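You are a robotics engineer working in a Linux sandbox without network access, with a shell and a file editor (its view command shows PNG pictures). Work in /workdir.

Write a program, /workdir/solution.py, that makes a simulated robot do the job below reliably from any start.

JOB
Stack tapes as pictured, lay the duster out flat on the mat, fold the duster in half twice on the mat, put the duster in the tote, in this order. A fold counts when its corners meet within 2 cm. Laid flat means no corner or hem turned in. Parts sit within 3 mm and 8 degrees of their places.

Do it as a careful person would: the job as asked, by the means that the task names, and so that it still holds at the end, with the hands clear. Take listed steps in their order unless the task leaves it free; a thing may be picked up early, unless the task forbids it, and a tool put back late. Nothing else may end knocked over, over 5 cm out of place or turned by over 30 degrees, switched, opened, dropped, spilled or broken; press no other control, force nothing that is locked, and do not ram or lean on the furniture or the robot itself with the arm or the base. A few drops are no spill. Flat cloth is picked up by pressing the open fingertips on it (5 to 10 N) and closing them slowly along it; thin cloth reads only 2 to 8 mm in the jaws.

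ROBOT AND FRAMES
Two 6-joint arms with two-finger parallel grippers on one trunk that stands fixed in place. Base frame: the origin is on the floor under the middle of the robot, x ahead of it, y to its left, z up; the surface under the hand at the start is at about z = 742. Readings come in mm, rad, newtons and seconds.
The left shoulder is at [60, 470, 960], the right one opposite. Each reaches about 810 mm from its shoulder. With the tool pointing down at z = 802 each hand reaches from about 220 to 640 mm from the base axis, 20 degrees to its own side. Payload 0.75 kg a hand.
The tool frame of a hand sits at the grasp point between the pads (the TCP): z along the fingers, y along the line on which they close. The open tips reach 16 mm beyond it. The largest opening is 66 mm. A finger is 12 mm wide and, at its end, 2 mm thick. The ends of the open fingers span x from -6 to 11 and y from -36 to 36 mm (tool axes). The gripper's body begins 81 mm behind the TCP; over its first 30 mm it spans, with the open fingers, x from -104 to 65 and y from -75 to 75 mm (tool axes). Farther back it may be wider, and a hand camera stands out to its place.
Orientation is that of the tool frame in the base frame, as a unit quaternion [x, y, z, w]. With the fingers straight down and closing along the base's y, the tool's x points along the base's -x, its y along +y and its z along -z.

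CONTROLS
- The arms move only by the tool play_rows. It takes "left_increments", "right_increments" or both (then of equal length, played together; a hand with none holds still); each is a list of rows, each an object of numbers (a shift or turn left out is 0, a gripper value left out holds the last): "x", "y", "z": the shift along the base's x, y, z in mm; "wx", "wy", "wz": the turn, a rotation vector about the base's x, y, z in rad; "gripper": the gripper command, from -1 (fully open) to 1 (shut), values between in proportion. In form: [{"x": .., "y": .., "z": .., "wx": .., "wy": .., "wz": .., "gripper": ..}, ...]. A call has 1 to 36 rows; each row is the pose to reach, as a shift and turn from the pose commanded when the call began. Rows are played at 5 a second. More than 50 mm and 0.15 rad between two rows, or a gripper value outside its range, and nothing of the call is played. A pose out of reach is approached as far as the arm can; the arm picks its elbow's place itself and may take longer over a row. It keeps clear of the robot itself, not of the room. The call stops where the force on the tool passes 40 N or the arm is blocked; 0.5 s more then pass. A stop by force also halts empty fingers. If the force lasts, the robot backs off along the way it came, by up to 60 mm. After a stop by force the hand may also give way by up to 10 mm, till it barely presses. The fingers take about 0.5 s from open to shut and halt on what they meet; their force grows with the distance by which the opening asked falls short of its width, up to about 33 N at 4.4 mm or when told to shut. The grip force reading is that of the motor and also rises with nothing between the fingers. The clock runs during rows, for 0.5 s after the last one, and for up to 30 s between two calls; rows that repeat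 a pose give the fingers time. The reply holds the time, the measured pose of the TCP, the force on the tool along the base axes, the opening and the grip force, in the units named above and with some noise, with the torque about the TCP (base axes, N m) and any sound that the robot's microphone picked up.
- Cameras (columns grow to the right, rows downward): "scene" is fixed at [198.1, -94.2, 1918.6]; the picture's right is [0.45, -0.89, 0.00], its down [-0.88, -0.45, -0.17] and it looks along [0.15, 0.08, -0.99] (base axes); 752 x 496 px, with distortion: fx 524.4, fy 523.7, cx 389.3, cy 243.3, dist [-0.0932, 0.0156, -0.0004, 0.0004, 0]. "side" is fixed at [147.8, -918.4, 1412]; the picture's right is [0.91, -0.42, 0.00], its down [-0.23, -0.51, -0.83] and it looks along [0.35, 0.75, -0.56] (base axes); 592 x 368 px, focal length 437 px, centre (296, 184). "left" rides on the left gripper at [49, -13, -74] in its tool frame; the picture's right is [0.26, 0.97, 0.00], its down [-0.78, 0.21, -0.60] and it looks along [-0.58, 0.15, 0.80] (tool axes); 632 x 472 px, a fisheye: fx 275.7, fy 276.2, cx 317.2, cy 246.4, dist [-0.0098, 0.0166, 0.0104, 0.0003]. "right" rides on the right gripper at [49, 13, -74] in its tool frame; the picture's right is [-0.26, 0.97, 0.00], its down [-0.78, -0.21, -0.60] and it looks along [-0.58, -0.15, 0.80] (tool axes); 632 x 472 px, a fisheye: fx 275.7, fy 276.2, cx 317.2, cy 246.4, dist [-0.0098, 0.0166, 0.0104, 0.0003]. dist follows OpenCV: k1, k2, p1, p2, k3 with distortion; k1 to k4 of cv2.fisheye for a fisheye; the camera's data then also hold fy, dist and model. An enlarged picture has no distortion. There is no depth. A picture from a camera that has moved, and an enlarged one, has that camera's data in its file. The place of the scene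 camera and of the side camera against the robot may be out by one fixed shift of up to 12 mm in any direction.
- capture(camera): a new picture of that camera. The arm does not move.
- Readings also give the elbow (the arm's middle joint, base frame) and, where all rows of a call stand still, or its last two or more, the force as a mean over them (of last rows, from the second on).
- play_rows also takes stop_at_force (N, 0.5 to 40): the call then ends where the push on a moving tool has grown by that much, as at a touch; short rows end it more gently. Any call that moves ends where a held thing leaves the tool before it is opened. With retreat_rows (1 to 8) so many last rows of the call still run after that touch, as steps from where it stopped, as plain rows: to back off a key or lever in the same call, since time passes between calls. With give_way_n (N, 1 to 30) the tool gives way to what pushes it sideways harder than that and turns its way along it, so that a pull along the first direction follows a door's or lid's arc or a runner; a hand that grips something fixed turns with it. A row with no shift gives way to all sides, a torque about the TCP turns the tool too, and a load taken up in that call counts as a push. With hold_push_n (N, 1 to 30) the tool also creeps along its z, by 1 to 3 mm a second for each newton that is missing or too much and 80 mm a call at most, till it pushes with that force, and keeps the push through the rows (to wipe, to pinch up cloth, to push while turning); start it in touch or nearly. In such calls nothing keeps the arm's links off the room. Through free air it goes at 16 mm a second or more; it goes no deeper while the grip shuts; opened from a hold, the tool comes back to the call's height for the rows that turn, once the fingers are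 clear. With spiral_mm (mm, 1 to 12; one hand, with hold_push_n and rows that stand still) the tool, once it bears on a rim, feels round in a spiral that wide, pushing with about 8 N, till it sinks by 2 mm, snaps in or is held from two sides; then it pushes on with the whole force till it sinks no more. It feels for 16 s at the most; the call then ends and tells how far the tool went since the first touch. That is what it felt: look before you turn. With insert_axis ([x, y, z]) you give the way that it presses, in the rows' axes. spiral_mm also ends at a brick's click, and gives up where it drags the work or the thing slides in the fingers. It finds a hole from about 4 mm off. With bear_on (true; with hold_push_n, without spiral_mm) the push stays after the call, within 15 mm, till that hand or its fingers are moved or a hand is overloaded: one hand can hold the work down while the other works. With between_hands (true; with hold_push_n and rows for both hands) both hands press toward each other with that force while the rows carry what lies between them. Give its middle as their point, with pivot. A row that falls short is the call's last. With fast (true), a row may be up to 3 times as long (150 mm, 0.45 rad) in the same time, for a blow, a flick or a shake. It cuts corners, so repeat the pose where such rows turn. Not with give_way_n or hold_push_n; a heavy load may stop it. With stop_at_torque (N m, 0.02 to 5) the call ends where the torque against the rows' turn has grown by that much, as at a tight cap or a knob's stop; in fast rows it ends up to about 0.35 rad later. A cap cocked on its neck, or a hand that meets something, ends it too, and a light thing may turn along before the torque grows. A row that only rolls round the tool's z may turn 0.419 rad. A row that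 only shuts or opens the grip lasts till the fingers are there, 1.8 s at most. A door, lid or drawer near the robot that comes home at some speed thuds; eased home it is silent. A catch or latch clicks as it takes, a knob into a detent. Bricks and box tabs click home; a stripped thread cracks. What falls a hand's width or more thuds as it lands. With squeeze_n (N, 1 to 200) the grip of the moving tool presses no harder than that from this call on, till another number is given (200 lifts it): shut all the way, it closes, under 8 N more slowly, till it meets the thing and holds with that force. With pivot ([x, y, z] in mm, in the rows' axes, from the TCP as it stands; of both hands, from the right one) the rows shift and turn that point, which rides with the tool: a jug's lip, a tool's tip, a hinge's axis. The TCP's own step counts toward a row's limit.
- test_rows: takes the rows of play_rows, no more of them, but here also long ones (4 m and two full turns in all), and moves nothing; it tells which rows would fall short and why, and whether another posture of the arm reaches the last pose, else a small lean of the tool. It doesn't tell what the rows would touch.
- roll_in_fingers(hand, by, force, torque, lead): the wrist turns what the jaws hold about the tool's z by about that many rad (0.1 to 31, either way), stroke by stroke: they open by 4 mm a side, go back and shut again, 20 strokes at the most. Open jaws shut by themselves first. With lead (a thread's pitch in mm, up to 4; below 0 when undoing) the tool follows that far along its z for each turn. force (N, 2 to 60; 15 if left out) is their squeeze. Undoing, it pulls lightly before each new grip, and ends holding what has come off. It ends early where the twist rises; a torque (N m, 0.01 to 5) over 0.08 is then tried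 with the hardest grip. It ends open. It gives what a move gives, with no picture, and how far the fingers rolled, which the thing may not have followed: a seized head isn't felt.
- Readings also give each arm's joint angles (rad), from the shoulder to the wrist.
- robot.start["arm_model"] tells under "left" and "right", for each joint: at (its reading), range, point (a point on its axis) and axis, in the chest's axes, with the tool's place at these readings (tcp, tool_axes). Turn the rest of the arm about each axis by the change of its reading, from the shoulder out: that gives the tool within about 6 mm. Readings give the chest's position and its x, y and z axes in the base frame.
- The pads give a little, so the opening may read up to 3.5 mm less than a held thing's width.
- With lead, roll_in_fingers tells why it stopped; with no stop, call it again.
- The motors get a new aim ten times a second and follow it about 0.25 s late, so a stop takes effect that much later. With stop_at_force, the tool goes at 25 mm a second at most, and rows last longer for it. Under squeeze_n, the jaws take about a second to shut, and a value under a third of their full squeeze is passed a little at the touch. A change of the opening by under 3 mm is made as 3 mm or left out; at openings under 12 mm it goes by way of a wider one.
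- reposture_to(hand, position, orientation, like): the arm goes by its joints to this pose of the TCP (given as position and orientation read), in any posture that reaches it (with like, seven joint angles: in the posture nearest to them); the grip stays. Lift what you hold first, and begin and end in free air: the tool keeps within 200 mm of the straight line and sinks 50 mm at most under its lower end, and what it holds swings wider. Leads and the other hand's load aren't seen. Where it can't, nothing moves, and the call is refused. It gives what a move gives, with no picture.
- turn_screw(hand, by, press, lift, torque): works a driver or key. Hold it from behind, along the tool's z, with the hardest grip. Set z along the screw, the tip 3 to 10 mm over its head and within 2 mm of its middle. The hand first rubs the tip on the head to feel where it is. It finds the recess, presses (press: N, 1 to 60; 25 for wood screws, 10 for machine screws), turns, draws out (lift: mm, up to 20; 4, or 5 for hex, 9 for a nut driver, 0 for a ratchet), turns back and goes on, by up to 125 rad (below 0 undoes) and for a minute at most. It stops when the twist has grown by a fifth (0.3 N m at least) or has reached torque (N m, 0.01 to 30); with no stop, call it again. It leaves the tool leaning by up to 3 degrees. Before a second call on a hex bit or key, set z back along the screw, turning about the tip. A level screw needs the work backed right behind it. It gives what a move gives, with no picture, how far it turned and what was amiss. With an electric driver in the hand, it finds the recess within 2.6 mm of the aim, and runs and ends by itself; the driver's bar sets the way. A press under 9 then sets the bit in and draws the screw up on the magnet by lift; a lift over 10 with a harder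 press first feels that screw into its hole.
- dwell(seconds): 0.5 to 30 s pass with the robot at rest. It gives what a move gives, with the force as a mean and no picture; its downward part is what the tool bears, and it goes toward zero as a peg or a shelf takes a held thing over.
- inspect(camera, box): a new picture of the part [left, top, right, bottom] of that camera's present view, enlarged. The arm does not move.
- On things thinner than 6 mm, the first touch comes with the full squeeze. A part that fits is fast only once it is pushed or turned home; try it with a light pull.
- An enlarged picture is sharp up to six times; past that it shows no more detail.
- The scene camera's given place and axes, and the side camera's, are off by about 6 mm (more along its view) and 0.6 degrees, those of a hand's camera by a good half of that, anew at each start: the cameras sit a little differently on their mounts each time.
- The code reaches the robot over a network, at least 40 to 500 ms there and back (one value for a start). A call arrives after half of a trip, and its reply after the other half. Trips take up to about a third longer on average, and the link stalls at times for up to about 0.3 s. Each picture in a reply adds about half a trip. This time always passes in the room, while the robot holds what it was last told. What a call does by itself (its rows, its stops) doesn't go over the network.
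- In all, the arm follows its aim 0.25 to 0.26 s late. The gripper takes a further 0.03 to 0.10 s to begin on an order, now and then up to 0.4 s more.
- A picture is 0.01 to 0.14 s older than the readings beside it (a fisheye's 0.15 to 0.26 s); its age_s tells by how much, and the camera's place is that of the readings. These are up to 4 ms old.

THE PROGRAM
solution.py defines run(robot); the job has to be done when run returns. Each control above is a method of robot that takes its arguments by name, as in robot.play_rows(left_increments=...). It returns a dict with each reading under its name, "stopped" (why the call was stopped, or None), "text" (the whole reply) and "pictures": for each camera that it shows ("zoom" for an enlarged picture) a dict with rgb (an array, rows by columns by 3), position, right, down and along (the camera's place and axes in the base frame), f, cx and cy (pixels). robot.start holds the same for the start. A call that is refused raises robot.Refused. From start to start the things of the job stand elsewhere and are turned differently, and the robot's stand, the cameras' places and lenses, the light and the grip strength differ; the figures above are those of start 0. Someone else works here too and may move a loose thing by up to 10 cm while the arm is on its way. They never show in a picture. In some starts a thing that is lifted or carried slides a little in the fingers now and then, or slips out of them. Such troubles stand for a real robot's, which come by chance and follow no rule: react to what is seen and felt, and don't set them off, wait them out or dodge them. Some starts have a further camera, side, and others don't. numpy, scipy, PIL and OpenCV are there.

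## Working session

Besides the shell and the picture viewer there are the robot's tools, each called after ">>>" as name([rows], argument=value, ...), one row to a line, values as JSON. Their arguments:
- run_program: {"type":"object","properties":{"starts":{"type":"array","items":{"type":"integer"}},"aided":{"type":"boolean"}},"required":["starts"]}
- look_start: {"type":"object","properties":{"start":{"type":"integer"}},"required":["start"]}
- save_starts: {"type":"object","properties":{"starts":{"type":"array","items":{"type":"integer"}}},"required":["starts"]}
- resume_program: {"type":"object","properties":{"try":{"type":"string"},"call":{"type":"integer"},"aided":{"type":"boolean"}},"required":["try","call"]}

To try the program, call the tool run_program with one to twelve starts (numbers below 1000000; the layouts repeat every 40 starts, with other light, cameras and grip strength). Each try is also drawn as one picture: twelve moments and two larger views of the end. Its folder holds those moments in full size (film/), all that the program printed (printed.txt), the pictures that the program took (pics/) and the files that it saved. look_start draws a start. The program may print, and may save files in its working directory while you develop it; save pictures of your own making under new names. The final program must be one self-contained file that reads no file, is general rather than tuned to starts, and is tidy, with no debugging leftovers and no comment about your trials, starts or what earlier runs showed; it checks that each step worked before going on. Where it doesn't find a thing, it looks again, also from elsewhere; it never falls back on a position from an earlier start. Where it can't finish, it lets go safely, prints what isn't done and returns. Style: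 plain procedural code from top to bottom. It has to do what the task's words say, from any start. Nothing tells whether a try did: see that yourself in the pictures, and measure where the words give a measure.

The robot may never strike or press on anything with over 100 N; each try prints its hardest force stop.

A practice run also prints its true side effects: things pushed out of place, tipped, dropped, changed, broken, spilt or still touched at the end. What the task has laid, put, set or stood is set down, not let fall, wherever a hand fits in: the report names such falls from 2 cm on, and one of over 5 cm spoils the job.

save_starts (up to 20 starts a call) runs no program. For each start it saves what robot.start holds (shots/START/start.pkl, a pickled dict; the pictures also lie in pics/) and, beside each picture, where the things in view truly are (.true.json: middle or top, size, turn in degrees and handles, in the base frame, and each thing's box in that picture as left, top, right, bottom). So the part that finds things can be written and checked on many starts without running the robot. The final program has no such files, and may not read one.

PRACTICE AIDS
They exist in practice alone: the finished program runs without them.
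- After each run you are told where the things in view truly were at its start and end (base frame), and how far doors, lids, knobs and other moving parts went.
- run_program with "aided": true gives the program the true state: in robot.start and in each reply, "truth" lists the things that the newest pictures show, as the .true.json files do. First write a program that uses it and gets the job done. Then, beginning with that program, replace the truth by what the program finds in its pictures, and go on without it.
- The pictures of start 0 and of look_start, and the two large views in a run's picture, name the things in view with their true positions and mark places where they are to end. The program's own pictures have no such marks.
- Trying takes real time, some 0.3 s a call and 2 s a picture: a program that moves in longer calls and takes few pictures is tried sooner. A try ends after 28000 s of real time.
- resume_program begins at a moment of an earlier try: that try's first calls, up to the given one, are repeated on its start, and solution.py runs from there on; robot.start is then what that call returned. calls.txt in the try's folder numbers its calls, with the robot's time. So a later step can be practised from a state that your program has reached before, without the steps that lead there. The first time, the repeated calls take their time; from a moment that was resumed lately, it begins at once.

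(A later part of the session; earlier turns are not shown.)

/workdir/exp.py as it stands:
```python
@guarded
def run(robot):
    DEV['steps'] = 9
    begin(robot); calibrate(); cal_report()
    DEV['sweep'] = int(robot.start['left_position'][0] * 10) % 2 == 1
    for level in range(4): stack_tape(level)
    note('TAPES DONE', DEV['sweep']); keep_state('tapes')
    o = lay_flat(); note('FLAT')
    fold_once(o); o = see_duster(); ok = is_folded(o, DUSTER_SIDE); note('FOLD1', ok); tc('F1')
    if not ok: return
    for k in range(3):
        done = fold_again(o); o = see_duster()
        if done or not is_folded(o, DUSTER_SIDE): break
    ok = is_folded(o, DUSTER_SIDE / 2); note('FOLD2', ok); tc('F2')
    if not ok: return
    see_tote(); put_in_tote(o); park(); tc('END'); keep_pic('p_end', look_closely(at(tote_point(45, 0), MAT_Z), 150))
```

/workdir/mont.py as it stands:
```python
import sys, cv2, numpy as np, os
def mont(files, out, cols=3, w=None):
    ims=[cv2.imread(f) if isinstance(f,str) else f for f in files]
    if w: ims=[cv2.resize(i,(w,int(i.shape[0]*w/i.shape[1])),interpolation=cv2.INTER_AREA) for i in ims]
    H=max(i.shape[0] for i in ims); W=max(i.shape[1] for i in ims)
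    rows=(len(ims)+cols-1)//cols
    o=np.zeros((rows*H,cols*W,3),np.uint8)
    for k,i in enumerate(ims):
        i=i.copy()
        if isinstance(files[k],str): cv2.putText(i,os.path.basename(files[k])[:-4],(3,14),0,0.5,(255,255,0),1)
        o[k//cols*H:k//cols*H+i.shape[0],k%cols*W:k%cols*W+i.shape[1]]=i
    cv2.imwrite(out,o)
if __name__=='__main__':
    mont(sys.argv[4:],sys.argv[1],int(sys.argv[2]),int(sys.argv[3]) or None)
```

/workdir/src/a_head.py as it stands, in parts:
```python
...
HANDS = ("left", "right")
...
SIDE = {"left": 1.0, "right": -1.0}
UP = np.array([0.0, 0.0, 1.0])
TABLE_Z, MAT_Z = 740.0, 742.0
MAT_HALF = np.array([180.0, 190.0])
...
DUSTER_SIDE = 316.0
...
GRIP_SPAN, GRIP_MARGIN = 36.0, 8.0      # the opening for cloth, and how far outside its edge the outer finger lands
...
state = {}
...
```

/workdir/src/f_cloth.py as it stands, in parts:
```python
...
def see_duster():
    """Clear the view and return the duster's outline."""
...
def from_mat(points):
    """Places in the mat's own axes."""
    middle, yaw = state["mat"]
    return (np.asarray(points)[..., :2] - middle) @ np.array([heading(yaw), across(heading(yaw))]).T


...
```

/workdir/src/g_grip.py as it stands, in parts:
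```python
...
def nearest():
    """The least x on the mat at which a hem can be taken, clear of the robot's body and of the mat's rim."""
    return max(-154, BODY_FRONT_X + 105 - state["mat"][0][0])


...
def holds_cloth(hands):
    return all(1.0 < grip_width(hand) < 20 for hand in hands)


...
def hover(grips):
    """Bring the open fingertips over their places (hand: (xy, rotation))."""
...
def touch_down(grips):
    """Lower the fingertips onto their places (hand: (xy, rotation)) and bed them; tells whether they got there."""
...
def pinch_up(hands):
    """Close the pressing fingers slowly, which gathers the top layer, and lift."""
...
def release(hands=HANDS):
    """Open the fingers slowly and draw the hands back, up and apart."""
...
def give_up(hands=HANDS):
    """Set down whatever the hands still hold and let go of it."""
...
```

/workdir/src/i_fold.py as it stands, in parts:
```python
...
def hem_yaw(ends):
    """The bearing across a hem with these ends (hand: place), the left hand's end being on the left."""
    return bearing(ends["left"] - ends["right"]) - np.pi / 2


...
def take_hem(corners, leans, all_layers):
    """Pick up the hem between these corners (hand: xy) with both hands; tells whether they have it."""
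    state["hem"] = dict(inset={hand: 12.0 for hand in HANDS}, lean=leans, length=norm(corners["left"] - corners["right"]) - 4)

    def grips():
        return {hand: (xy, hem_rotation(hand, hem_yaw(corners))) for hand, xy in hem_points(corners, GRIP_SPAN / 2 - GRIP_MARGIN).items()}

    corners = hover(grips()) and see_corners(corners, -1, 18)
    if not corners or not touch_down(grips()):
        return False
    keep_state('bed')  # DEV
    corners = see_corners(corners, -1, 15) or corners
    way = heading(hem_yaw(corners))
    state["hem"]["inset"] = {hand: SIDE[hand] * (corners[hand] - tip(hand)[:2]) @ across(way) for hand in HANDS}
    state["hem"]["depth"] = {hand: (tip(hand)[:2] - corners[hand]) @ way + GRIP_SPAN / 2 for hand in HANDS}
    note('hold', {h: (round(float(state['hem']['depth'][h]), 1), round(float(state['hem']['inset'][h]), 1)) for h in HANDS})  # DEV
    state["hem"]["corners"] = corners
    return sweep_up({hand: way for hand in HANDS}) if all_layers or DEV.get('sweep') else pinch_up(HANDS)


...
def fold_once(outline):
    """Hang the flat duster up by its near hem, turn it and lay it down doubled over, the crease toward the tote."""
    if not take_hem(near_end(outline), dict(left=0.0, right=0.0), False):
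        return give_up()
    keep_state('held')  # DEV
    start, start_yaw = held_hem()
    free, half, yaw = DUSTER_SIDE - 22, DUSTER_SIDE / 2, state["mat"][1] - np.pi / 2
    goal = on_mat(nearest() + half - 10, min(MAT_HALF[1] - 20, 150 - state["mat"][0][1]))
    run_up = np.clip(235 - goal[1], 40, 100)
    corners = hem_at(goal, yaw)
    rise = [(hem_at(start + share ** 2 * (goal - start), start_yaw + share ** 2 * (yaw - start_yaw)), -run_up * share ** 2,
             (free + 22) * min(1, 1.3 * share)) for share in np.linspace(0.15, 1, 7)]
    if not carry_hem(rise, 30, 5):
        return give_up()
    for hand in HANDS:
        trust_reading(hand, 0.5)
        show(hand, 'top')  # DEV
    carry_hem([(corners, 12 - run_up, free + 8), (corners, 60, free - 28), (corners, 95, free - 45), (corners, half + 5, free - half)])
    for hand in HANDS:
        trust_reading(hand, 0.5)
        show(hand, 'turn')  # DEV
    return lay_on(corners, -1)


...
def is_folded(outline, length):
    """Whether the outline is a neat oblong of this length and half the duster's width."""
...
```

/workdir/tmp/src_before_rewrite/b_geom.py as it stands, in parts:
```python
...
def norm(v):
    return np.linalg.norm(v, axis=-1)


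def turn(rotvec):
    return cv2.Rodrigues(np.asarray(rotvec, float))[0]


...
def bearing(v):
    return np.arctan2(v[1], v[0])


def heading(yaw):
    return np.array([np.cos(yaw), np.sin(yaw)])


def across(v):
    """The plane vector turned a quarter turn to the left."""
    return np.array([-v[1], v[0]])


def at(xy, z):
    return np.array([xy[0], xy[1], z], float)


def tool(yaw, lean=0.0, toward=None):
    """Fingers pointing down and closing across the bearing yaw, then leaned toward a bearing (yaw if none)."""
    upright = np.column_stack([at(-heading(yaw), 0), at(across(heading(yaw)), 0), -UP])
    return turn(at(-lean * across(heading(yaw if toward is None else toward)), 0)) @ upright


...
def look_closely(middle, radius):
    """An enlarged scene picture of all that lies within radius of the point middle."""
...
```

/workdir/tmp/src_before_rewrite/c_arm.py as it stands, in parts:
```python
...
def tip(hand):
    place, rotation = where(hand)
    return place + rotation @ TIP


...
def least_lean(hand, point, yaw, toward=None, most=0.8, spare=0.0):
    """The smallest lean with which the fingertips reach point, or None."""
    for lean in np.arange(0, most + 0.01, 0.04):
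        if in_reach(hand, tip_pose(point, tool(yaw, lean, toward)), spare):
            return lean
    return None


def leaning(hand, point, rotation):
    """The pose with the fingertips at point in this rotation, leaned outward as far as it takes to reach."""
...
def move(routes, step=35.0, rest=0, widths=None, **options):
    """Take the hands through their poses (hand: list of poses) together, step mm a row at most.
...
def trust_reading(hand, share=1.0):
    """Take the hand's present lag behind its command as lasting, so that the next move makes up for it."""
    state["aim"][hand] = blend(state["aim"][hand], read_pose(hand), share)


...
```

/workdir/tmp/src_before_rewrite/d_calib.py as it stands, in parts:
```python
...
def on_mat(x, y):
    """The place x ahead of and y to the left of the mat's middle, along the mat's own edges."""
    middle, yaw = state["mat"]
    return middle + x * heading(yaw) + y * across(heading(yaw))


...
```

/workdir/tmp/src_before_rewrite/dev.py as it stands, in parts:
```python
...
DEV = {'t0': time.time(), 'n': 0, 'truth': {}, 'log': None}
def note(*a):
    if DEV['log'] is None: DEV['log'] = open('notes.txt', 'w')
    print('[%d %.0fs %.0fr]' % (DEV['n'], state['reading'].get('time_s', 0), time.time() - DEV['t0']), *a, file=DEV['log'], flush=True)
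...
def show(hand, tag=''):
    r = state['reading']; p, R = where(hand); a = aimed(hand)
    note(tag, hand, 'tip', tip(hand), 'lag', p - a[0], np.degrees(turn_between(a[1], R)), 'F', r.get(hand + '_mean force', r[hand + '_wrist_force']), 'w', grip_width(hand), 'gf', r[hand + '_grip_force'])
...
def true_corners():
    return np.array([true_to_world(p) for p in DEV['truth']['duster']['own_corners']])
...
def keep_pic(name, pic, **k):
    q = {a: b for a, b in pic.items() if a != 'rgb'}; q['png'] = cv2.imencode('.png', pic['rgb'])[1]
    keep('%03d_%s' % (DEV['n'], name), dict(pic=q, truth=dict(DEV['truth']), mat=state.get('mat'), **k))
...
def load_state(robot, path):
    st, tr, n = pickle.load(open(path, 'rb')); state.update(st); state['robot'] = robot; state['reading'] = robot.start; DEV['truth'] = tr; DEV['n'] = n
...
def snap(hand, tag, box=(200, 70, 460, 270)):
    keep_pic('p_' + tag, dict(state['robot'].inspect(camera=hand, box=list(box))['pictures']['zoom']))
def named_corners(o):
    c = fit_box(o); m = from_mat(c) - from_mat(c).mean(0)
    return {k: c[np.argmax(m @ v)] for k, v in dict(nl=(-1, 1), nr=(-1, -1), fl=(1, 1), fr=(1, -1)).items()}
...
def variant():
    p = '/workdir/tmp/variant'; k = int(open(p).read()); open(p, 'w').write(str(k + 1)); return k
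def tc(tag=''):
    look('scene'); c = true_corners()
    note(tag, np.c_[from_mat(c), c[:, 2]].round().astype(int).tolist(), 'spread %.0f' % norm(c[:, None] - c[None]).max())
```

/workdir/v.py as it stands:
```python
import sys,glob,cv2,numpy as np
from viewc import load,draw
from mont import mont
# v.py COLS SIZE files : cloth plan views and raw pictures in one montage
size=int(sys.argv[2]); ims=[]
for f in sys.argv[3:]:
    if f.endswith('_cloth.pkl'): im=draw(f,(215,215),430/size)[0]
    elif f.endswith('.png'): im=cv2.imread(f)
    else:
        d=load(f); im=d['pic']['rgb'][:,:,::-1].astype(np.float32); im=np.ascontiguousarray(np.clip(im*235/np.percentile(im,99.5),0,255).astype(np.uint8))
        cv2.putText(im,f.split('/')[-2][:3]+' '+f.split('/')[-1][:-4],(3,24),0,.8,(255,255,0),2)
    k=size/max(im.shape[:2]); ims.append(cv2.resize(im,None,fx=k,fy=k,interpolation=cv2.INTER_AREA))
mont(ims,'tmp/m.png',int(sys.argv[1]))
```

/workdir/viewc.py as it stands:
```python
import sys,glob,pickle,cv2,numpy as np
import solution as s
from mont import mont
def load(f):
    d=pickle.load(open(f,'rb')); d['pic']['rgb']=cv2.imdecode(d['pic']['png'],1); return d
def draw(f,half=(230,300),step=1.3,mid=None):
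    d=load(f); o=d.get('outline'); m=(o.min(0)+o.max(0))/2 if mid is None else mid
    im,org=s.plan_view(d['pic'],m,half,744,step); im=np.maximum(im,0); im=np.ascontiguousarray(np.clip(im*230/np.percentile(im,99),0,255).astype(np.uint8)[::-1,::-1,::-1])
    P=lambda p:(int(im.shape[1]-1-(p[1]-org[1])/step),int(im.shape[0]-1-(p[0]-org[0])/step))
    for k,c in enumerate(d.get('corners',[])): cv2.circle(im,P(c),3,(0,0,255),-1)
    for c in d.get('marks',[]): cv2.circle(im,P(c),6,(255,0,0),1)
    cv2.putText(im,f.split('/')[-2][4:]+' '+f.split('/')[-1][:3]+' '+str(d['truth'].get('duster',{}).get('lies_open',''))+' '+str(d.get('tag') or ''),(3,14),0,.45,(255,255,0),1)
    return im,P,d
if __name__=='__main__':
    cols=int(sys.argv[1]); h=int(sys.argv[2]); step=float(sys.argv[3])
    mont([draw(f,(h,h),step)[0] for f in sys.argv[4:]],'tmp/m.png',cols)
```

```bash
cd /workdir && sed -n '/FLAT/,$p' runs/046_start3/notes.txt | cut -c1-220; ls runs/046_start3/*_p_*; python3 v.py 4 450 runs/046_start3/*_p_low*.pkl runs/046_start8/*_p_low*.pkl runs/046_start3/*_p_end.pkl runs/046_start3/403_cloth.pkl
```

```text
[325 604s 695r] FLAT
[327 608s 698r] corner left [-1.8  0.1]
[328 608s 699r] corner right [-3.   2.1]
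[331 612s 701r] near [ 1.  -0.5  3.7] left tip [328.2 162.9 745.7] lag [ 0.9 -0.4  2.7] [-0.2 -0.5  0.2] F [-1.7, 3.1, 14.2] w 35.1 gf 0.0
[331 612s 701r] near [0.  0.9 2.5] right tip [ 323.  -122.3  744.5] lag [0.  1.  1.5] [-0.1 -0.2 -0.2] F [0.4, 0.8, 5.8] w 35.7 gf 0.1
[334 617s 707r] bed {'left': ([3.2, -3.2, 2.4], 745.55, 747.03), 'right': ([3.5, -3.2, -2.3], 745.6, 744.07)}
[336 619s 710r] bed {'left': ([4.3, -0.8, 2.1], 745.99, 746.24), 'right': ([0.9, -5.7, -2.0], 744.82, 745.03)}
[339 622s 715r] corner left [2.8 0.3]
[340 622s 717r] corner right [ 1.2 -1.5]
[340 622s 717r] hold {'left': (25.7, 13.4), 'right': (25.7, 14.7)}
[341 630s 730r] pinched left tip [332.1 162.3 746. ] lag [4.3 0.2 0.7] [-0.5 -0.5  0.1] F [2.29, -1.01, 6.85] w 10.6 gf 4.1
[341 630s 730r] pinched right tip [ 328.1 -122.5  744.3] lag [ 6.2 -0.5  0.7] [ 0.3 -0.2 -0.7] F [-0.47, -3.22, 8.03] w 11.4 gf 2.2
[343 637s 742r] lifted left tip [322.2 165.6 777.2] lag [0. 0. 0.] [-0.  0. -0.] F [0.1, -1.6, -3.4] w 2.5 gf 4.4
[343 637s 742r] lifted right tip [ 317.1 -126.6  772.6] lag [0. 0. 0.] [-0. -0. -0.] F [1.3, 1.9, -5.1] w 2.5 gf 5.2
[344 644s 754r] top left tip [ 613.3  229.5 1063.7] lag [ 2.6 -2.8  3. ] [-0.3  1.2 -0.1] F [-4.31, 1.55, -0.23] w 2.5 gf 3.9
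[344 644s 754r] top right tip [ 332.5  239.4 1056.5] lag [ 2.   2.5 -0.4] [-1.2  0.1 -0.8] F [-4.73, -13.19, -2.29] w 2.5 gf 5.9
[345 649s 762r] turn left tip [608.6 -11.4 875.4] lag [-0.1  0.7 -1.1] [ 0.4  0.6 -0.2] F [-9.3, 9.2, 1.3] w 2.3 gf 4.2
[345 649s 762r] turn right tip [328.7 -11.6 883.7] lag [0.1 1.  2.9] [-0.4 -0.3 -0.1] F [3.9, 4.9, 1.7] w 2.5 gf 5.3
[347 651s 766r] corner left [-23.9  19. ]
[348 651s 767r] corner right [-39.   12.2]
[349 651s 768r] mid [[-152, 20, 841], [125, 33, 836], [164, 136, 743], [-138, 147, 753]] spread 351
[352 657s 776r] low [0.8 1.3 2.1] left tip [628.4 160.  759.1] lag [ 1.3 -0.8  2.1] [-0.   0.  -0.1] F [2.2, -1.7, 2.1] w 2.3 gf 4.1
[353 657s 777r] low [ 1.4 -0.7  0. ] right tip [339.1 172.7 757. ] lag [-0.7 -1.2  0.1] [-0.3  0.1 -0.1] F [-0.2, 0.0, 2.6] w 2.5 gf 5.6
[360 682s 810r] cloth open 0.49 0.49 [[-147, 155, 762], [148, 141, 766], [164, 136, 743], [-138, 149, 751]]
[360 682s 810r] folded? open 0.486 sides [317.7 157.  315.3 151.9] gaps [ 4.4  3.5 10.2  2.5] stray 6.9 at [[-157.0, 7.0], [160.0, -8.0], [167.0, 149.0], [-148.0, 158.0]]
[360 682s 810r] FOLD1 True
[361 682s 811r] F1 [[-147, 155, 762], [148, 141, 766], [164, 136, 743], [-138, 149, 751]] spread 312
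[363 687s 814r] corner left [-0.6 -7.4]
[364 687s 815r] corner right [0.6 7. ]
[367 691s 818r] near [ 2.5 -2.6  6.3] left tip [336.6 168.3 748.3] lag [ 2.3 -2.4  5.3] [-0.5 -0.4 -0.1] F [-5.6, 6.0, 15.2] w 35.5 gf 0.1
[367 691s 818r] near [-0.3  2.8  5.8] right tip [328.   60.5 747.8] lag [-0.2  2.7  4.7] [ 0.4 -0.1  0.3] F [-3.9, -5.0, 7.5] w 35.9 gf 0.0
[370 696s 826r] bed {'left': ([3.4, -3.1, 2.7], 747.91, 749.47), 'right': ([3.4, -2.9, -3.0], 748.75, 746.71)}
[372 698s 830r] bed {'left': ([4.1, 0.2, 2.8], 747.94, 748.38), 'right': ([-0.3, -5.8, -2.4], 747.23, 747.65)}
[375 701s 835r] corner left [3.2 5.4]
[376 701s 836r] corner right [ 0.6 -0. ]
[376 701s 836r] hold {'left': (31.2, 20.9), 'right': (29.7, 19.7)}
[378 702s 843r] stopped: stopped in row 3 (left hand): the held thing left the tool; the commanded pose is now the measured one
[380 706s 847r] stopped: stopped in row 2 (left hand): the held thing left the tool; the commanded pose is now the measured one
[382 711s 855r] swept {'left': ['1/-0.0', '2/0.1', '11/0.1', '13/0.8', '25/0.1', '27/0.9'], 'right': ['1/-0.3', '2/0.3', '13/-0.1', '17/0.3', '20/0.0', '24/-0.0']}
[384 718s 873r] lifted left tip [352.8 167.3 788.1] lag [ 0. -0.  0.] [ 0. -0. -0.] F [1.6, -2.6, -4.9] w 3.2 gf 10.3
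[384 718s 873r] lifted right tip [346.6  61.2 774. ] lag [ 0. -0.  0.] [-0.  0. -0.] F [4.4, 6.6, -5.6] w 2.5 gf 3.6
[385 718s 874r] left behind left 0.00
[386 718s 875r] held [[-123, 153, 811], [148, 139, 763], [164, 136, 743], [-124, 139, 796]] spread 295
[390 725s 888r] corner left [20.9  9.9]
[391 725s 889r] corner right [38.5 16.8]
[392 725s 890r] mid [[-99, 151, 846], [-4, 159, 763], [13, 157, 743], [-102, 137, 832]] spread 152
[395 731s 900r] low [-0.1 -1.1  0.2] left tip [477.2 167.9 757.2] lag [-0.1 -0.9  0.2] [-0.3  0.   0.6] F [-7.1, 2.8, 3.1] w 3.2 gf 10.7
[396 731s 901r] low [-1.  -1.5  1. ] right tip [483.   66.1 758. ] lag [-0.8 -1.5  1. ] [-0.2  0.1  0.2] F [-1.5, -2.3, 3.4] w 2.5 gf 4.3
[403 744s 914r] cloth open 0.25 0.26 [[33, 155, 747], [4, 165, 755], [13, 157, 743], [18, 142, 753]]
[403 744s 914r] folded? open 0.254 sides [161.5 156.4 155.3 169. ] gaps [ 2.3  3.3  9.2 11.4] stray 9.3 at [[-134.0, 163.0], [-130.0, 2.0], [26.0, 12.0], [35.0, 167.0]]
[403 744s 914r] FOLD2 True
[404 744s 915r] F2 [[33, 155, 747], [4, 165, 755], [13, 157, 743], [18, 142, 753]] spread 32
[405 744s 916r] take {'right': ([-52.0, 16.0], 100, 0.4)} all
[409 754s 921r] near [0.8 0.2 5.9] right tip [422.5  48.6 747.9] lag [0.7 0.2 4.9] [ 0.1 -0.3  0. ] F [-5.6, -10.1, 7.3] w 35.7 gf 0.1
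[412 759s 928r] bed {'right': ([3.7, -3.2, 4.0], 746.46, 748.93)}
[414 761s 932r] bed {'right': ([4.1, 1.0, 4.0], 746.61, 747.5)}
[419 766s 945r] stopped: stopped in row 2 (right hand): the held thing left the tool; the commanded pose is now the measured one
[421 770s 951r] swept {'right': ['4/0.0', '6/-0.0', '11/-0.3', '16/-0.1', '24/0.3', '27/0.3']}
[423 774s 958r] lifted right tip [417.6  63.  766. ] lag [0. 0. 0.] [ 0. -0.  0.] F [3.0, 4.7, -4.8] w 2.9 gf 33.0
[424 774s 959r] held [[33, 152, 746], [5, 162, 755], [13, 157, 743], [18, 139, 753]] spread 31
[426 779s 969r] rim [[98, -177, 743], [69, -171, 748], [78, -176, 743], [86, -187, 754]] spread 30
[432 791s 991r] END [[105, -255, 747], [78, -252, 755], [84, -254, 745], [89, -268, 755]] spread 28
runs/046_start3/327_p_left.pkl
runs/046_start3/328_p_right.pkl
runs/046_start3/339_p_left.pkl
runs/046_start3/340_p_right.pkl
runs/046_start3/347_p_left.pkl
runs/046_start3/348_p_right.pkl
runs/046_start3/353_p_lowleft.pkl
runs/046_start3/354_p_lowright.pkl
runs/046_start3/363_p_left.pkl
runs/046_start3/364_p_right.pkl
runs/046_start3/375_p_left.pkl
runs/046_start3/376_p_right.pkl
runs/046_start3/385_p_behindleft.pkl
runs/046_start3/390_p_left.pkl
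runs/046_start3/391_p_right.pkl
runs/046_start3/396_p_lowleft.pkl
runs/046_start3/397_p_lowright.pkl
runs/046_start3/433_p_end.pkl
```

View /workdir/tmp/m.png

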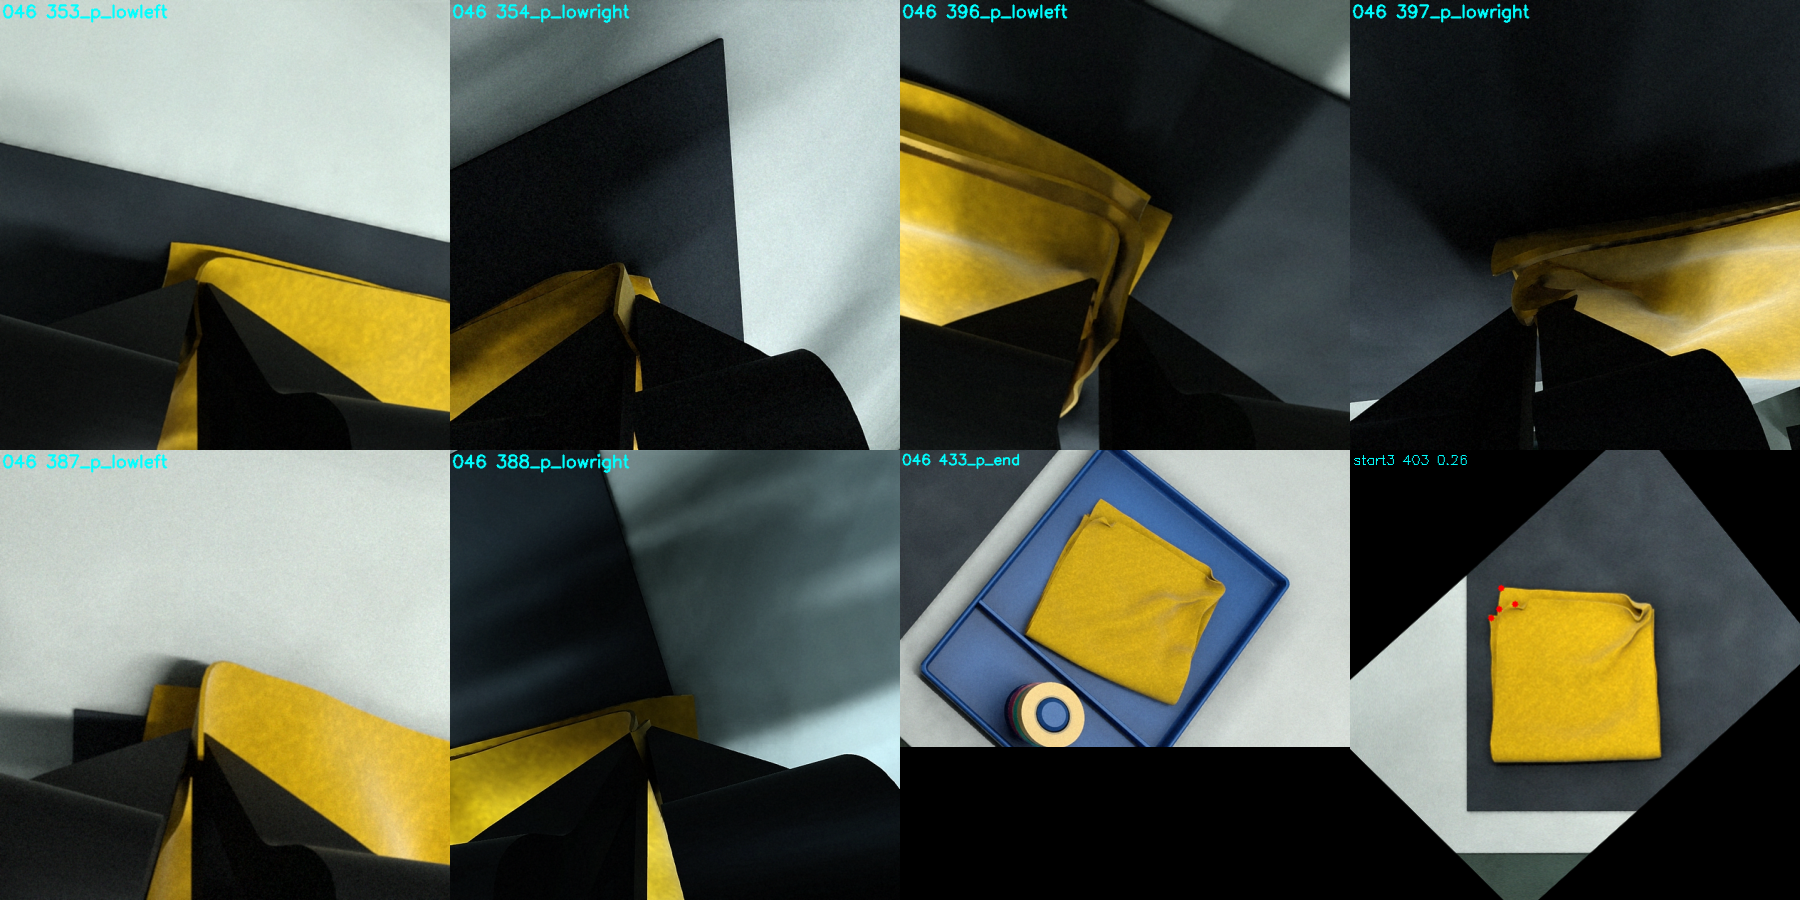

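```bash
cd /workdir && sed -n '/^\[35[0-6] /,$p' runs/046_start8/notes.txt | cut -c1-220 | head -50; grep -m1 'mat \[' runs/046_start8/notes.txt | cut -c1-150;  grep -m1 'mat \[' runs/046_start3/notes.txt | cut -c1-150; ls runs/046_start8/*_state.pkl; cat mk.sh r.sh; python3 -c "
import pickle;d=pickle.load(open('runs/046_start8/356_cloth.pkl','rb'));print(d['truth']['duster']); print(d['truth']['mat'])"
```

```text
[350 744s 837r] down [159.5 151.3] left tip [580.5  34.4 757.4] lag [-0.9 -2.   1.4] [-0.2 -0.   0.1] F [-4.8, 3.9, 1.8] w 1.6 gf 33.7
[350 744s 837r] down [ 159.6 -129.1] right tip [ 581.7 -246.1  754.7] lag [-0.8  0.2 -1.3] [-0.  -0.  -0.2] F [-11.7, -5.9, 1.8] w 1.6 gf 33.1
[356 757s 846r] cloth open 1.00 0.98 [[-143, -148, 743], [171, -144, 746], [167, 159, 759], [-130, 164, 754]]
[356 757s 846r] flat? open 0.996 sides [317.  312.7 314.9 319.3] gaps [ 4.8  2.3  4.6 12.2] stray 9.3 at [[-148.0, -149.0], [169.0, -148.0], [175.0, 165.0], [-140.0, 170.0]]
[356 757s 846r] FLAT
[358 763s 849r] corner left [ 3.4 -3.6]
[359 763s 850r] corner right [4.9 2. ]
[362 769s 852r] near [ 2.5 -3.5  5.2] left tip [296.7  33.  747.2] lag [ 2.3 -3.3  4.2] [-0.8 -0.8  0.5] F [-0.1, 0.3, 3.7] w 35.6 gf 0.1
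[362 769s 852r] near [ 1.1 -2.   3.1] right tip [ 290.6 -255.2  745.1] lag [ 1.2 -2.1  2.1] [-0.2  0.  -0.1] F [-3.6, -3.7, 9.2] w 35.6 gf 0.0
[365 775s 859r] bed {'left': ([3.3, -2.9, 2.3], 746.55, 747.84), 'right': ([3.4, -3.0, -2.3], 746.03, 744.47)}
[368 778s 866r] corner left [ 1.5 -0.1]
[369 778s 868r] corner right [0.9 0. ]
[369 778s 868r] hold {'left': (29.8, 16.2), 'right': (29.0, 11.2)}
[372 782s 877r] stopped: stopped in row 2 (right hand): the held thing left the tool; the commanded pose is now the measured one
[375 790s 887r] swept {'left': ['1/-0.1', '2/-0.1', '8/0.2', '21/0.3', '23/0.2', '25/0.3'], 'right': ['0/0.2', '6/0.1', '11/0.3', '21/0.3', '20/0.4', '30/0.3']}
[377 793s 894r] lifted left tip [308.4  35.6 777.4] lag [0. 0. 0.] [0. 0. 0.] F [1.5, -5.1, -4.9] w 2.2 gf 32.9
[377 793s 894r] lifted right tip [ 305.3 -257.1  780.8] lag [0. 0. 0.] [ 0. -0. -0.] F [3.0, 4.1, -5.2] w 2.2 gf 32.9
[378 800s 909r] top left tip [ 572.2  147.9 1064.5] lag [ 2.2 -2.5  3.5] [-0.3  1.5  0.1] F [-2.65, 1.0, 0.31] w 2.2 gf 32.9
[378 800s 909r] top right tip [ 286.5  151.8 1060.5] lag [3.  0.1 1.4] [-0.8  0.2 -0.3] F [1.3, 2.0, 3.49] w 1.9 gf 32.9
[379 806s 921r] turn left tip [ 567.2 -110.4  876.2] lag [-1.  -0.1 -0.7] [ 0.5  0.5 -0.4] F [-7.2, 7.4, 2.1] w 2.2 gf 33.0
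[379 806s 921r] turn right tip [ 280.1 -112.2  872. ] lag [-0.6 -0.3 -3. ] [-0.8  0.2 -0.2] F [5.6, 8.3, -1.5] w 2.2 gf 33.1
[381 809s 928r] corner left [-1.9 28. ]
[382 809s 930r] corner right [-24.9  30.2]
[383 809s 932r] mid [[-145, 75, 821], [-115, 195, 743], [189, 169, 741], [143, 92, 818]] spread 356
[386 817s 946r] low [-0.5 -0.1  0.3] left tip [595.8  42.7 757.3] lag [-0.2  0.4  0.2] [-0.1 -0.2  0.2] F [-0.4, -0.6, 2.6] w 2.2 gf 32.8
[387 817s 948r] low [ 0.5 -1.2 -1. ] right tip [308.7  61.6 756. ] lag [-1.1 -0.4 -1. ] [-0.3  0.2 -0.5] F [-2.6, -7.1, 2.8] w 2.2 gf 33.3
[394 835s 965r] cloth open 0.48 0.49 [[-119, 191, 748], [-116, 195, 742], [189, 169, 741], [178, 176, 759]]
[394 835s 965r] folded? open 0.478 sides [314.7 155.  312.8 153.1] gaps [3.1 0.8 9.1 6.6] stray 9.3 at [[-133.0, 48.0], [181.0, 26.0], [194.0, 180.0], [-118.0, 201.0]]
[394 835s 965r] FOLD1 True
[395 835s 966r] F1 [[-119, 191, 748], [-116, 195, 742], [189, 169, 741], [178, 176, 759]] spread 309
[397 842s 970r] corner left [ 0.5 -6.3]
[398 842s 971r] corner right [-1.1  5.5]
[401 848s 975r] near [ 1.  -2.8  7.3] left tip [312.3  60.7 749.3] lag [ 0.8 -2.6  6.3] [-0.6 -0.5 -0.1] F [-3.1, 7.0, 11.9] w 35.6 gf 0.1
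[401 848s 975r] near [1.8 3.4 5.8] right tip [301.2 -49.9 747.8] lag [1.7 3.1 4.8] [ 0.6 -0.4  0.1] F [-5.2, -8.2, 12.5] w 35.6 gf 0.1
[404 854s 983r] bed {'left': ([3.4, -3.0, 2.2], 749.06, 750.31), 'right': ([3.5, -2.8, -1.8], 749.18, 747.85)}
[407 857s 989r] corner left [0.3 2.2]
[408 857s 991r] corner right [2.8 3.8]
[408 857s 991r] hold {'left': (31.4, 20.3), 'right': (29.7, 15.2)}
[414 870s 1008r] swept {'left': ['3/0.0', '7/-0.2', '15/0.3', '20/0.1', '22/0.0', '30/0.2'], 'right': ['3/-0.1', '20/-2.8', '21/-3.2', '23/-3.0', '17/-3.5', '18/-4.1']}
[416 878s 1024r] lifted left tip [329.1  59.5 775.1] lag [0. 0. 0.] [0. 0. 0.] F [2.2, -3.4, -4.5] w 2.8 gf 3.0
[416 878s 1024r] lifted right tip [312.5 -51.2 775.3] lag [-0.  0.  0.] [-0. -0.  0.] F [2.8, 6.3, -4.1] w 7.8 gf 26.5
[417 878s 1026r] left behind left 0.44
[417 878s 1026r] GIVE UP {'left': 2.8, 'right': 7.8}
[418 878s 1031r] stopped: stopped in row 5 (left hand): the held thing left the tool; the commanded pose is now the measured one
[418 878s 1031r] said: left hand out of reach, approached as far as the arm can: row 4 (row 4: the arm would meet the other arm; short by 2.0 mm and 0.07 rad) | right hand out of reach, approached as far as the arm can: 
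[424 894s 1041r] cloth open 0.46 0.47 [[-125, 169, 744], [-124, 145, 744], [187, 165, 742], [174, 170, 760]]
[424 894s 1041r] folded? open 0.459 sides [285.2 156.6 316.  151.6] gaps [ 5.5  2.3 12.2 26. ] stray 20.9 at [[-111.0, 47.0], [173.0, 23.0], [191.0, 179.0], [-125.0, 198.0]]
[424 894s 1041r] folded? open 0.459 sides [285.2 156.6 316.  151.6] gaps [ 5.5  2.3 12.2 26. ] stray 20.9 at [[-111.0, 47.0], [173.0, 23.0], [191.0, 179.0], [-125.0, 198.0]]
[424 894s 1041r] FOLD2 False
[425 894s 1042r] F2 [[-125, 169, 744], [-124, 145, 744], [187, 165, 742], [174, 170, 760]] spread 312
[30 64s 43r] mat [ 421.6 -117.6] 0.2316588475876563 true [418.0, -118.0, 742.0] scene [  1.   -1.  -13.3] [ 0.1 -0.1  0. ]
[30 52s 41r] mat [474.1  32.5] 0.08616843998408995 true [468.0, 32.0, 742.0] scene [ 6.2  3.  -9.8] [-0.1  0.2  0. ]
runs/046_start8/167_state.pkl
runs/046_start8/192_state.pkl
runs/046_start8/216_state.pkl
runs/046_start8/245_state.pkl
runs/046_start8/288_state.pkl
runs/046_start8/322_state.pkl
runs/046_start8/356_state.pkl
runs/046_start8/394_state.pkl
runs/046_start8/424_state.pkl
#!/bin/bash
cd /workdir; cat src/[a-z]_*.py src/dev.py ${1:-exp.py} > solution.py; python3 -m py_compile solution.py; date
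#!/bin/bash
# r.sh COLS SIZE [SKIP]: notes and pictures of the newest run
cd /workdir; d=$(ls -d runs/* | tail -n 1); echo $d
grep -v -e '  got' ${NOBED:+-e ' bed '} $d/notes.txt | cut -c1-${CUT:-190}; python3 v.py $1 $2 $(ls $d/*_{p_*,cloth}.pkl 2>/dev/null | sort | tail -n +${3:-1})
{'name': 'duster', 'centre': [433.0, -108.0, 744.0], 'corners': [[288.0, 46.0, 754.0], [275.0, -266.0, 743.0], [589.0, -262.0, 746.0], [585.0, 41.0, 759.0]], 'top_z': 759.0, 'own_corners': [[275.0, -266.0, 743.0], [589.0, -262.0, 746.0], [585.0, 41.0, 759.0], [288.0, 46.0, 754.0]], 'lies_open': 0.98}
{'name': 'mat', 'top': [418.0, -118.0, 742.0], 'size': [380.0, 360.0], 'yaw': -90.0}
```

```bash
cd /workdir && cat > tmp/line.py <<'EOF'
def hold_line(rotations, slack=2.0):
    held = (tip("left") - tip("right"))[:2]
    yaw = bearing(held) - np.pi / 2
    state["line"] = dict(span=norm(held) - slack, rotations={hand: turn(-yaw * UP) @ rotations[hand] for hand in HANDS})
    return (tip("left") + tip("right"))[:2] / 2, yaw

def carry_line(stops, step=22.0, rest=0):
    hold = state["line"]
    move({hand: [leaning(hand, at(middle + SIDE[hand] * hold["span"] / 2 * across(heading(yaw)), MAT_Z + height), turn(yaw * UP) @ hold["rotations"][hand])
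                 for middle, yaw, height in stops] for hand in HANDS}, step, rest)
    return holds_cloth(HANDS)

def trail(end, yaw, sense, free, run=90):
    way = sense * heading(yaw)
    first = end - (free - 32 + run) * way
    carry_line([(first, yaw, free + 30)], 25, 4)
    for hand in HANDS: trust_reading(hand); show(hand, 'hang')
    tc('hang')
    carry_line([(first + 10 * way, yaw, free + 8), (first + run * way, yaw, free - 25), (end - 25 * way, yaw, 32)], 18)
    for hand in HANDS: trust_reading(hand)
    carry_line([(end, yaw, 12)], 12, 1)
    for hand in HANDS: show(hand, 'down %s' % from_mat(tip(hand))); snap(hand, 'low' + hand)
    release()

def fold_mid1(o, sense=-1):
    c = named_corners(o)
    mids = dict(left=(c['nl'] + c['fl']) / 2, right=(c['nr'] + c['fr']) / 2)
    yaw = hem_yaw(mids)
    grips = {}
    for hand in HANDS:
        place = mids[hand] - SIDE[hand] * DEV.get('inset', 14) * across(heading(yaw))
        y = yaw - SIDE[hand] * np.pi / 2
        grips[hand] = place, tool(y, least_lean(hand, at(place, MAT_Z), y, spare=12))
    hover(grips); touch_down(grips)
    for hand in HANDS: show(hand, 'bed %s' % (tip(hand)[:2] - grips[hand][0]))
    middle, yaw = hold_line({hand: grips[hand][1] for hand in HANDS})
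    if not pinch_up(HANDS): return give_up()
    free = DUSTER_SIDE / 2 - GRIP_SPAN / 2
    carry_line([(middle, yaw, free + 30)], 20)
    side = np.clip(-state["mat"][0][1], -12, 12)
    trail(on_mat(nearest() + 25 + (135 if sense > 0 else 0), side), state['mat'][1], sense, free)
EOF
cat tmp/line.py > exp.py; cat >> exp.py <<'EOF'
@guarded
def run(robot):
    load_state(robot, '/workdir/runs/046_start8/356_state.pkl')
    o = see_duster()
    fold_mid1(o)
    o = see_duster(); is_folded(o, DUSTER_SIDE)
EOF
./mk.sh; sed -n '354,358p' runs/046_start8/calls.txt | cut -c1-150
```

```text
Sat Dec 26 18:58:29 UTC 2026
354 756.8 s play_rows
355 757.2 s capture
356 758.0 s inspect
357 762.9 s play_rows
358 763.3 s capture
```

>>> resume_program(try="046_start8", call=356, aided=true)

```text
start 8: the program ran to its end; ended at 814 s after 26 calls; force stops 0; side effects: none; picture: runs/047_start8/film.png
truly, at the start (base frame, mm): black tape roll middle [396.0, 115.0, 749.0], turned -11.0 degrees; red tape roll middle [309.0, 249.0, 749.0], turned 6.0 degrees; green tape roll middle [380.0, 397.0, 749.0], turned 81.0 degrees; yellow tape roll middle [308.0, 141.0, 749.0], turned -86.0 degrees; duster middle [532.0, 192.0, 757.0], its own corners [[586.0, 217.0, 741.0], [600.0, 140.0, 767.0], [443.0, 171.0, 742.0], [454.0, 286.0, 742.0]], 25% lying open; mat top [418.0, -118.0, 742.0], turned -90.0 degrees; tote top [463.0, -453.0, 744.0], turned -90.0 degrees; tote middle [418.0, -453.0, 782.0], turned -90.0 degrees
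truly, at the end (base frame, mm): black tape roll middle [301.0, -453.0, 753.0], turned -49.0 degrees; red tape roll middle [302.0, -452.0, 772.0], turned -76.0 degrees; green tape roll middle [303.0, -453.0, 791.0], turned -29.0 degrees; yellow tape roll middle [302.0, -454.0, 810.0], turned -158.0 degrees; duster middle [375.0, -107.0, 745.0], its own corners [[433.0, -274.0, 747.0], [461.0, -255.0, 744.0], [443.0, 54.0, 762.0], [435.0, 40.0, 752.0]], 52% lying open; mat top [418.0, -118.0, 742.0], turned -90.0 degrees; tote top [463.0, -453.0, 744.0], turned -90.0 degrees; tote middle [418.0, -453.0, 782.0], turned -90.0 degrees; wire hank middle [295.0, -931.0, 753.0], turned 90.0 degrees
```

```bash
cd /workdir; ./r.sh 4 450
```

```text
runs/047_start8
[358 758s 653r] cloth open 1.00 0.98 [[-143, -148, 743], [171, -144, 746], [167, 159, 759], [-130, 164, 754]]
[362 769s 658r] near [-1.5  1.6  4.6] left tip [436.7  37.7 746.6] lag [-1.4  1.4  3.6] [ 0.4  0.4 -0.1] F [-9.6, 11.5, 10.1] w 35.6 gf 0.1
[362 769s 658r] near [-3.4 -1.3  3.1] right tip [ 429.9 -253.2  745.1] lag [-3.2 -1.4  2.1] [-0.1  0.7  0.4] F [-6.1, -4.6, 10.3] w 35.6 gf 0.1
[365 775s 665r] bed {'left': ([3.7, -3.1, -0.2], 747.95, 747.65), 'right': ([3.0, -3.4, 0.1], 745.77, 745.99)}
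[366 776s 668r] bed [-0.2  0.4] left tip [438.1  36.5 746.9] lag [0. 0. 0.] [0. 0. 0.] F [2.81, -2.52, 11.82] w 35.0 gf 0.0
[366 776s 668r] bed [-2.3 -0.7] right tip [ 431.  -252.6  745. ] lag [0. 0. 0.] [0. 0. 0.] F [-4.96, -3.52, 5.62] w 35.6 gf 0.0
[367 779s 672r] pinched left tip [440.2  36.3 746.9] lag [ 2.  -0.2  0. ] [-0.2 -0.2 -0.6] F [1.97, -1.67, 7.73] w 11.2 gf 2.6
[367 779s 672r] pinched right tip [ 429.9 -251.4  744.9] lag [-1.   1.2 -0.1] [-0.2  0.2 -0.3] F [-6.93, -3.79, 10.11] w 11.8 gf 4.7
[369 786s 681r] lifted left tip [431.7  40.5 767.8] lag [0. 0. 0.] [0. 0. 0.] F [2.0, -4.0, -4.3] w 2.8 gf 7.5
[369 786s 681r] lifted right tip [ 424.6 -254.2  775.8] lag [0. 0. 0.] [-0.  0.  0.] F [0.5, 0.3, -4.8] w 2.5 gf 3.8
[371 792s 689r] hang left tip [507.5  31.9 916. ] lag [ 0. -0.  0.] [0. 0. 0.] F [8.81, -8.46, 0.72] w 2.8 gf 6.5
[371 792s 689r] hang right tip [ 509.3 -244.9  920.9] lag [0. 0. 0.] [ 0.  0. -0.] F [-8.47, -4.34, -1.9] w 2.5 gf 4.2
[372 792s 690r] hang [[97, -158, 790], [105, -137, 760], [115, 168, 778], [86, 152, 779]] spread 327
[374 798s 699r] down [-112.9  153.9] left tip [308.1  35.9 766. ] lag [ 3.5 -1.4 12.1] [-1.2 -1.   0.5] F [2.7, -1.8, 1.5] w 2.5 gf 6.9
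[375 798s 700r] down [-115.5 -133.2] right tip [ 306.6 -251.3  753.9] lag [ 1.1 -1.8 -0.1] [ 0.3 -0.1  0. ] F [2.1, 1.6, 4.0] w 2.8 gf 3.8
[382 812s 711r] cloth open 0.52 0.52 [[15, -156, 747], [43, -137, 744], [25, 172, 762], [17, 158, 752]]
[382 812s 711r] folded? open 0.517 sides [313.3 166.9 336.7 154.2] gaps [ 1.8  0.6 20.9  8.3] stray 16.2 at [[-117.0, 167.0], [-121.0, -146.0], [46.0, -159.0], [37.0, 178.0]]
```

View /workdir/tmp/m.png

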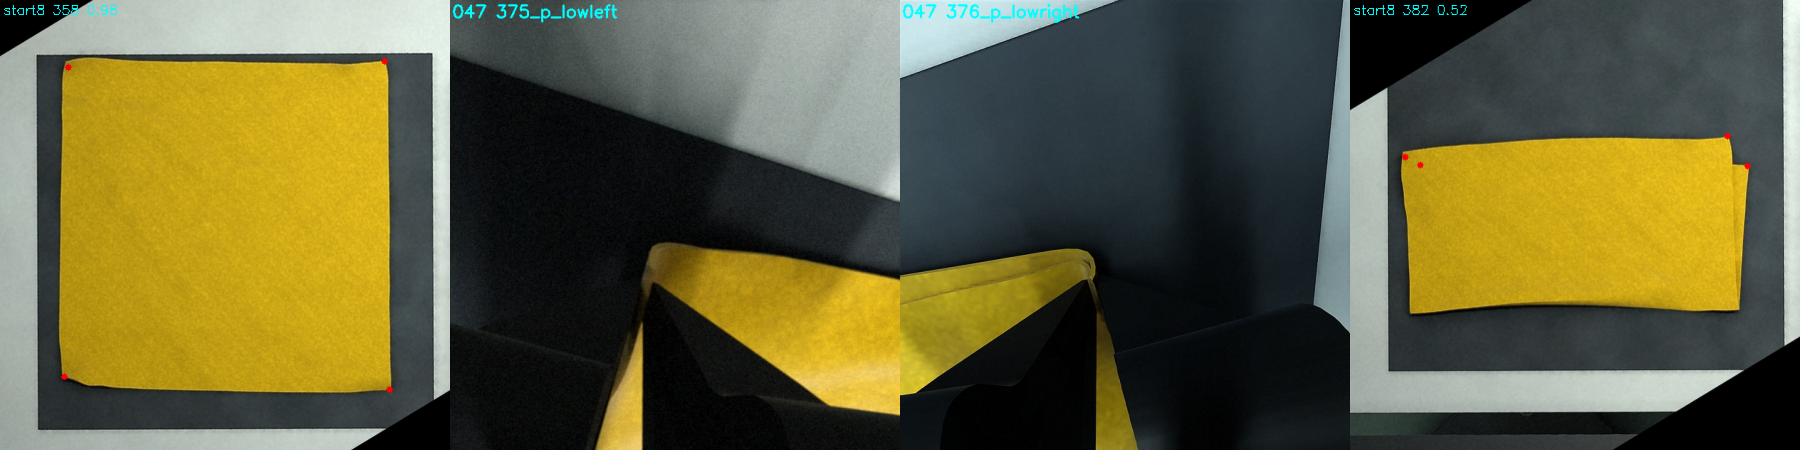

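```bash
cd /workdir && python3 - <<'EOF'
import re
p='src/i_fold.py'; s=open(p).read()
s=s.replace('state["hem"] = dict(inset={hand: 12.0 for hand in HANDS}','state["hem"] = dict(inset={hand: DEV.get("inset", {}).get(hand, 12.0) for hand in HANDS}')
s=s.replace('goal = on_mat(nearest() + half - 10, min(MAT_HALF[1] - 20, 150 - state["mat"][0][1]))','goal = on_mat(nearest() + half - 20, min(MAT_HALF[1] - 45, 130 - state["mat"][0][1]))')
open(p,'w').write(s)
EOF
cat > exp.py <<'EOF'
def zoom_corners(tag):
    c = true_corners()
    done = []
    for p in c:
        if all(norm(p - q) > 60 for q in done):
            done.append(p); keep_pic('p_' + tag, look_closely(at(p, MAT_Z), 55))
def pairs():
    c = true_corners(); m = np.c_[from_mat(c), c[:, 2]]
    k = min(([(0, 1), (3, 2)], [(0, 3), (1, 2)]), key=lambda ps: sum(norm(c[a] - c[b]) for a, b in ps))
    note('PAIRS', [((m[a] - m[b]).round().tolist(), round(float(norm(c[a] - c[b])))) for a, b in k], c[:, 2].tolist())
@guarded
def run(robot):
    global GRIP_SPAN, GRIP_MARGIN
    load_state(robot, '/workdir/runs/046_start8/356_state.pkl')
    v = variant()
    GRIP_SPAN, GRIP_MARGIN, inset, DEV['tab'] = [(36, 8, 12, 16), (30, -3, 12, 20), (30, -3, 26, 20), (36, 8, 32, 16)][v]
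    DEV['inset'] = dict(left=inset, right=inset)
    note('VARIANT', v)
    fold_once(pickle.load(open('/workdir/runs/046_start8/356_cloth.pkl', 'rb'))['outline'])
    o = see_duster(); is_folded(o, DUSTER_SIDE); pairs(); zoom_corners('f1')
EOF
./mk.sh; echo 0 > tmp/variant
```

```text
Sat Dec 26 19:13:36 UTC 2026
```

>>> resume_program(try="046_start8", call=356, aided=true)

```text
start 8: the program ran to its end; ended at 836 s after 35 calls; force stops 0; side effects: none; picture: runs/048_start8/film.png
truly, at the start (base frame, mm): black tape roll middle [396.0, 115.0, 749.0], turned -11.0 degrees; red tape roll middle [309.0, 249.0, 749.0], turned 6.0 degrees; green tape roll middle [380.0, 397.0, 749.0], turned 81.0 degrees; yellow tape roll middle [308.0, 141.0, 749.0], turned -86.0 degrees; duster middle [532.0, 192.0, 757.0], its own corners [[586.0, 217.0, 741.0], [600.0, 140.0, 767.0], [443.0, 171.0, 742.0], [454.0, 286.0, 742.0]], 25% lying open; mat top [418.0, -118.0, 742.0], turned -90.0 degrees; tote top [463.0, -453.0, 744.0], turned -90.0 degrees; tote middle [418.0, -453.0, 782.0], turned -90.0 degrees
truly, at the end (base frame, mm): black tape roll middle [301.0, -453.0, 753.0], turned -49.0 degrees; red tape roll middle [302.0, -452.0, 772.0], turned -76.0 degrees; green tape roll middle [303.0, -453.0, 791.0], turned -29.0 degrees; yellow tape roll middle [302.0, -454.0, 810.0], turned -158.0 degrees; duster middle [433.0, -34.0, 746.0], its own corners [[281.0, 40.0, 745.0], [285.0, 46.0, 743.0], [592.0, 26.0, 743.0], [581.0, 29.0, 762.0]], 49% lying open; mat top [418.0, -118.0, 742.0], turned -90.0 degrees; tote top [463.0, -453.0, 744.0], turned -90.0 degrees; tote middle [418.0, -453.0, 782.0], turned -90.0 degrees; wire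 hank middle [295.0, -931.0, 753.0], turned 90.0 degrees
```

>>> resume_program(try="046_start8", call=356, aided=true)

```text
start 8: the program ran to its end; ended at 836 s after 36 calls; force stops 0; side effects: none; picture: runs/049_start8/film.png
truly, at the start (base frame, mm): black tape roll middle [396.0, 115.0, 749.0], turned -11.0 degrees; red tape roll middle [309.0, 249.0, 749.0], turned 6.0 degrees; green tape roll middle [380.0, 397.0, 749.0], turned 81.0 degrees; yellow tape roll middle [308.0, 141.0, 749.0], turned -86.0 degrees; duster middle [532.0, 192.0, 757.0], its own corners [[586.0, 217.0, 741.0], [600.0, 140.0, 767.0], [443.0, 171.0, 742.0], [454.0, 286.0, 742.0]], 25% lying open; mat top [418.0, -118.0, 742.0], turned -90.0 degrees; tote top [463.0, -453.0, 744.0], turned -90.0 degrees; tote middle [418.0, -453.0, 782.0], turned -90.0 degrees
truly, at the end (base frame, mm): black tape roll middle [301.0, -453.0, 753.0], turned -49.0 degrees; red tape roll middle [302.0, -452.0, 772.0], turned -76.0 degrees; green tape roll middle [303.0, -453.0, 791.0], turned -29.0 degrees; yellow tape roll middle [302.0, -454.0, 810.0], turned -158.0 degrees; duster middle [438.0, -43.0, 746.0], its own corners [[287.0, 32.0, 749.0], [293.0, 45.0, 743.0], [596.0, 19.0, 743.0], [587.0, 11.0, 757.0]], 49% lying open; mat top [418.0, -118.0, 742.0], turned -90.0 degrees; tote top [463.0, -453.0, 744.0], turned -90.0 degrees; tote middle [418.0, -453.0, 782.0], turned -90.0 degrees; wire hank middle [295.0, -931.0, 753.0], turned 90.0 degrees
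```

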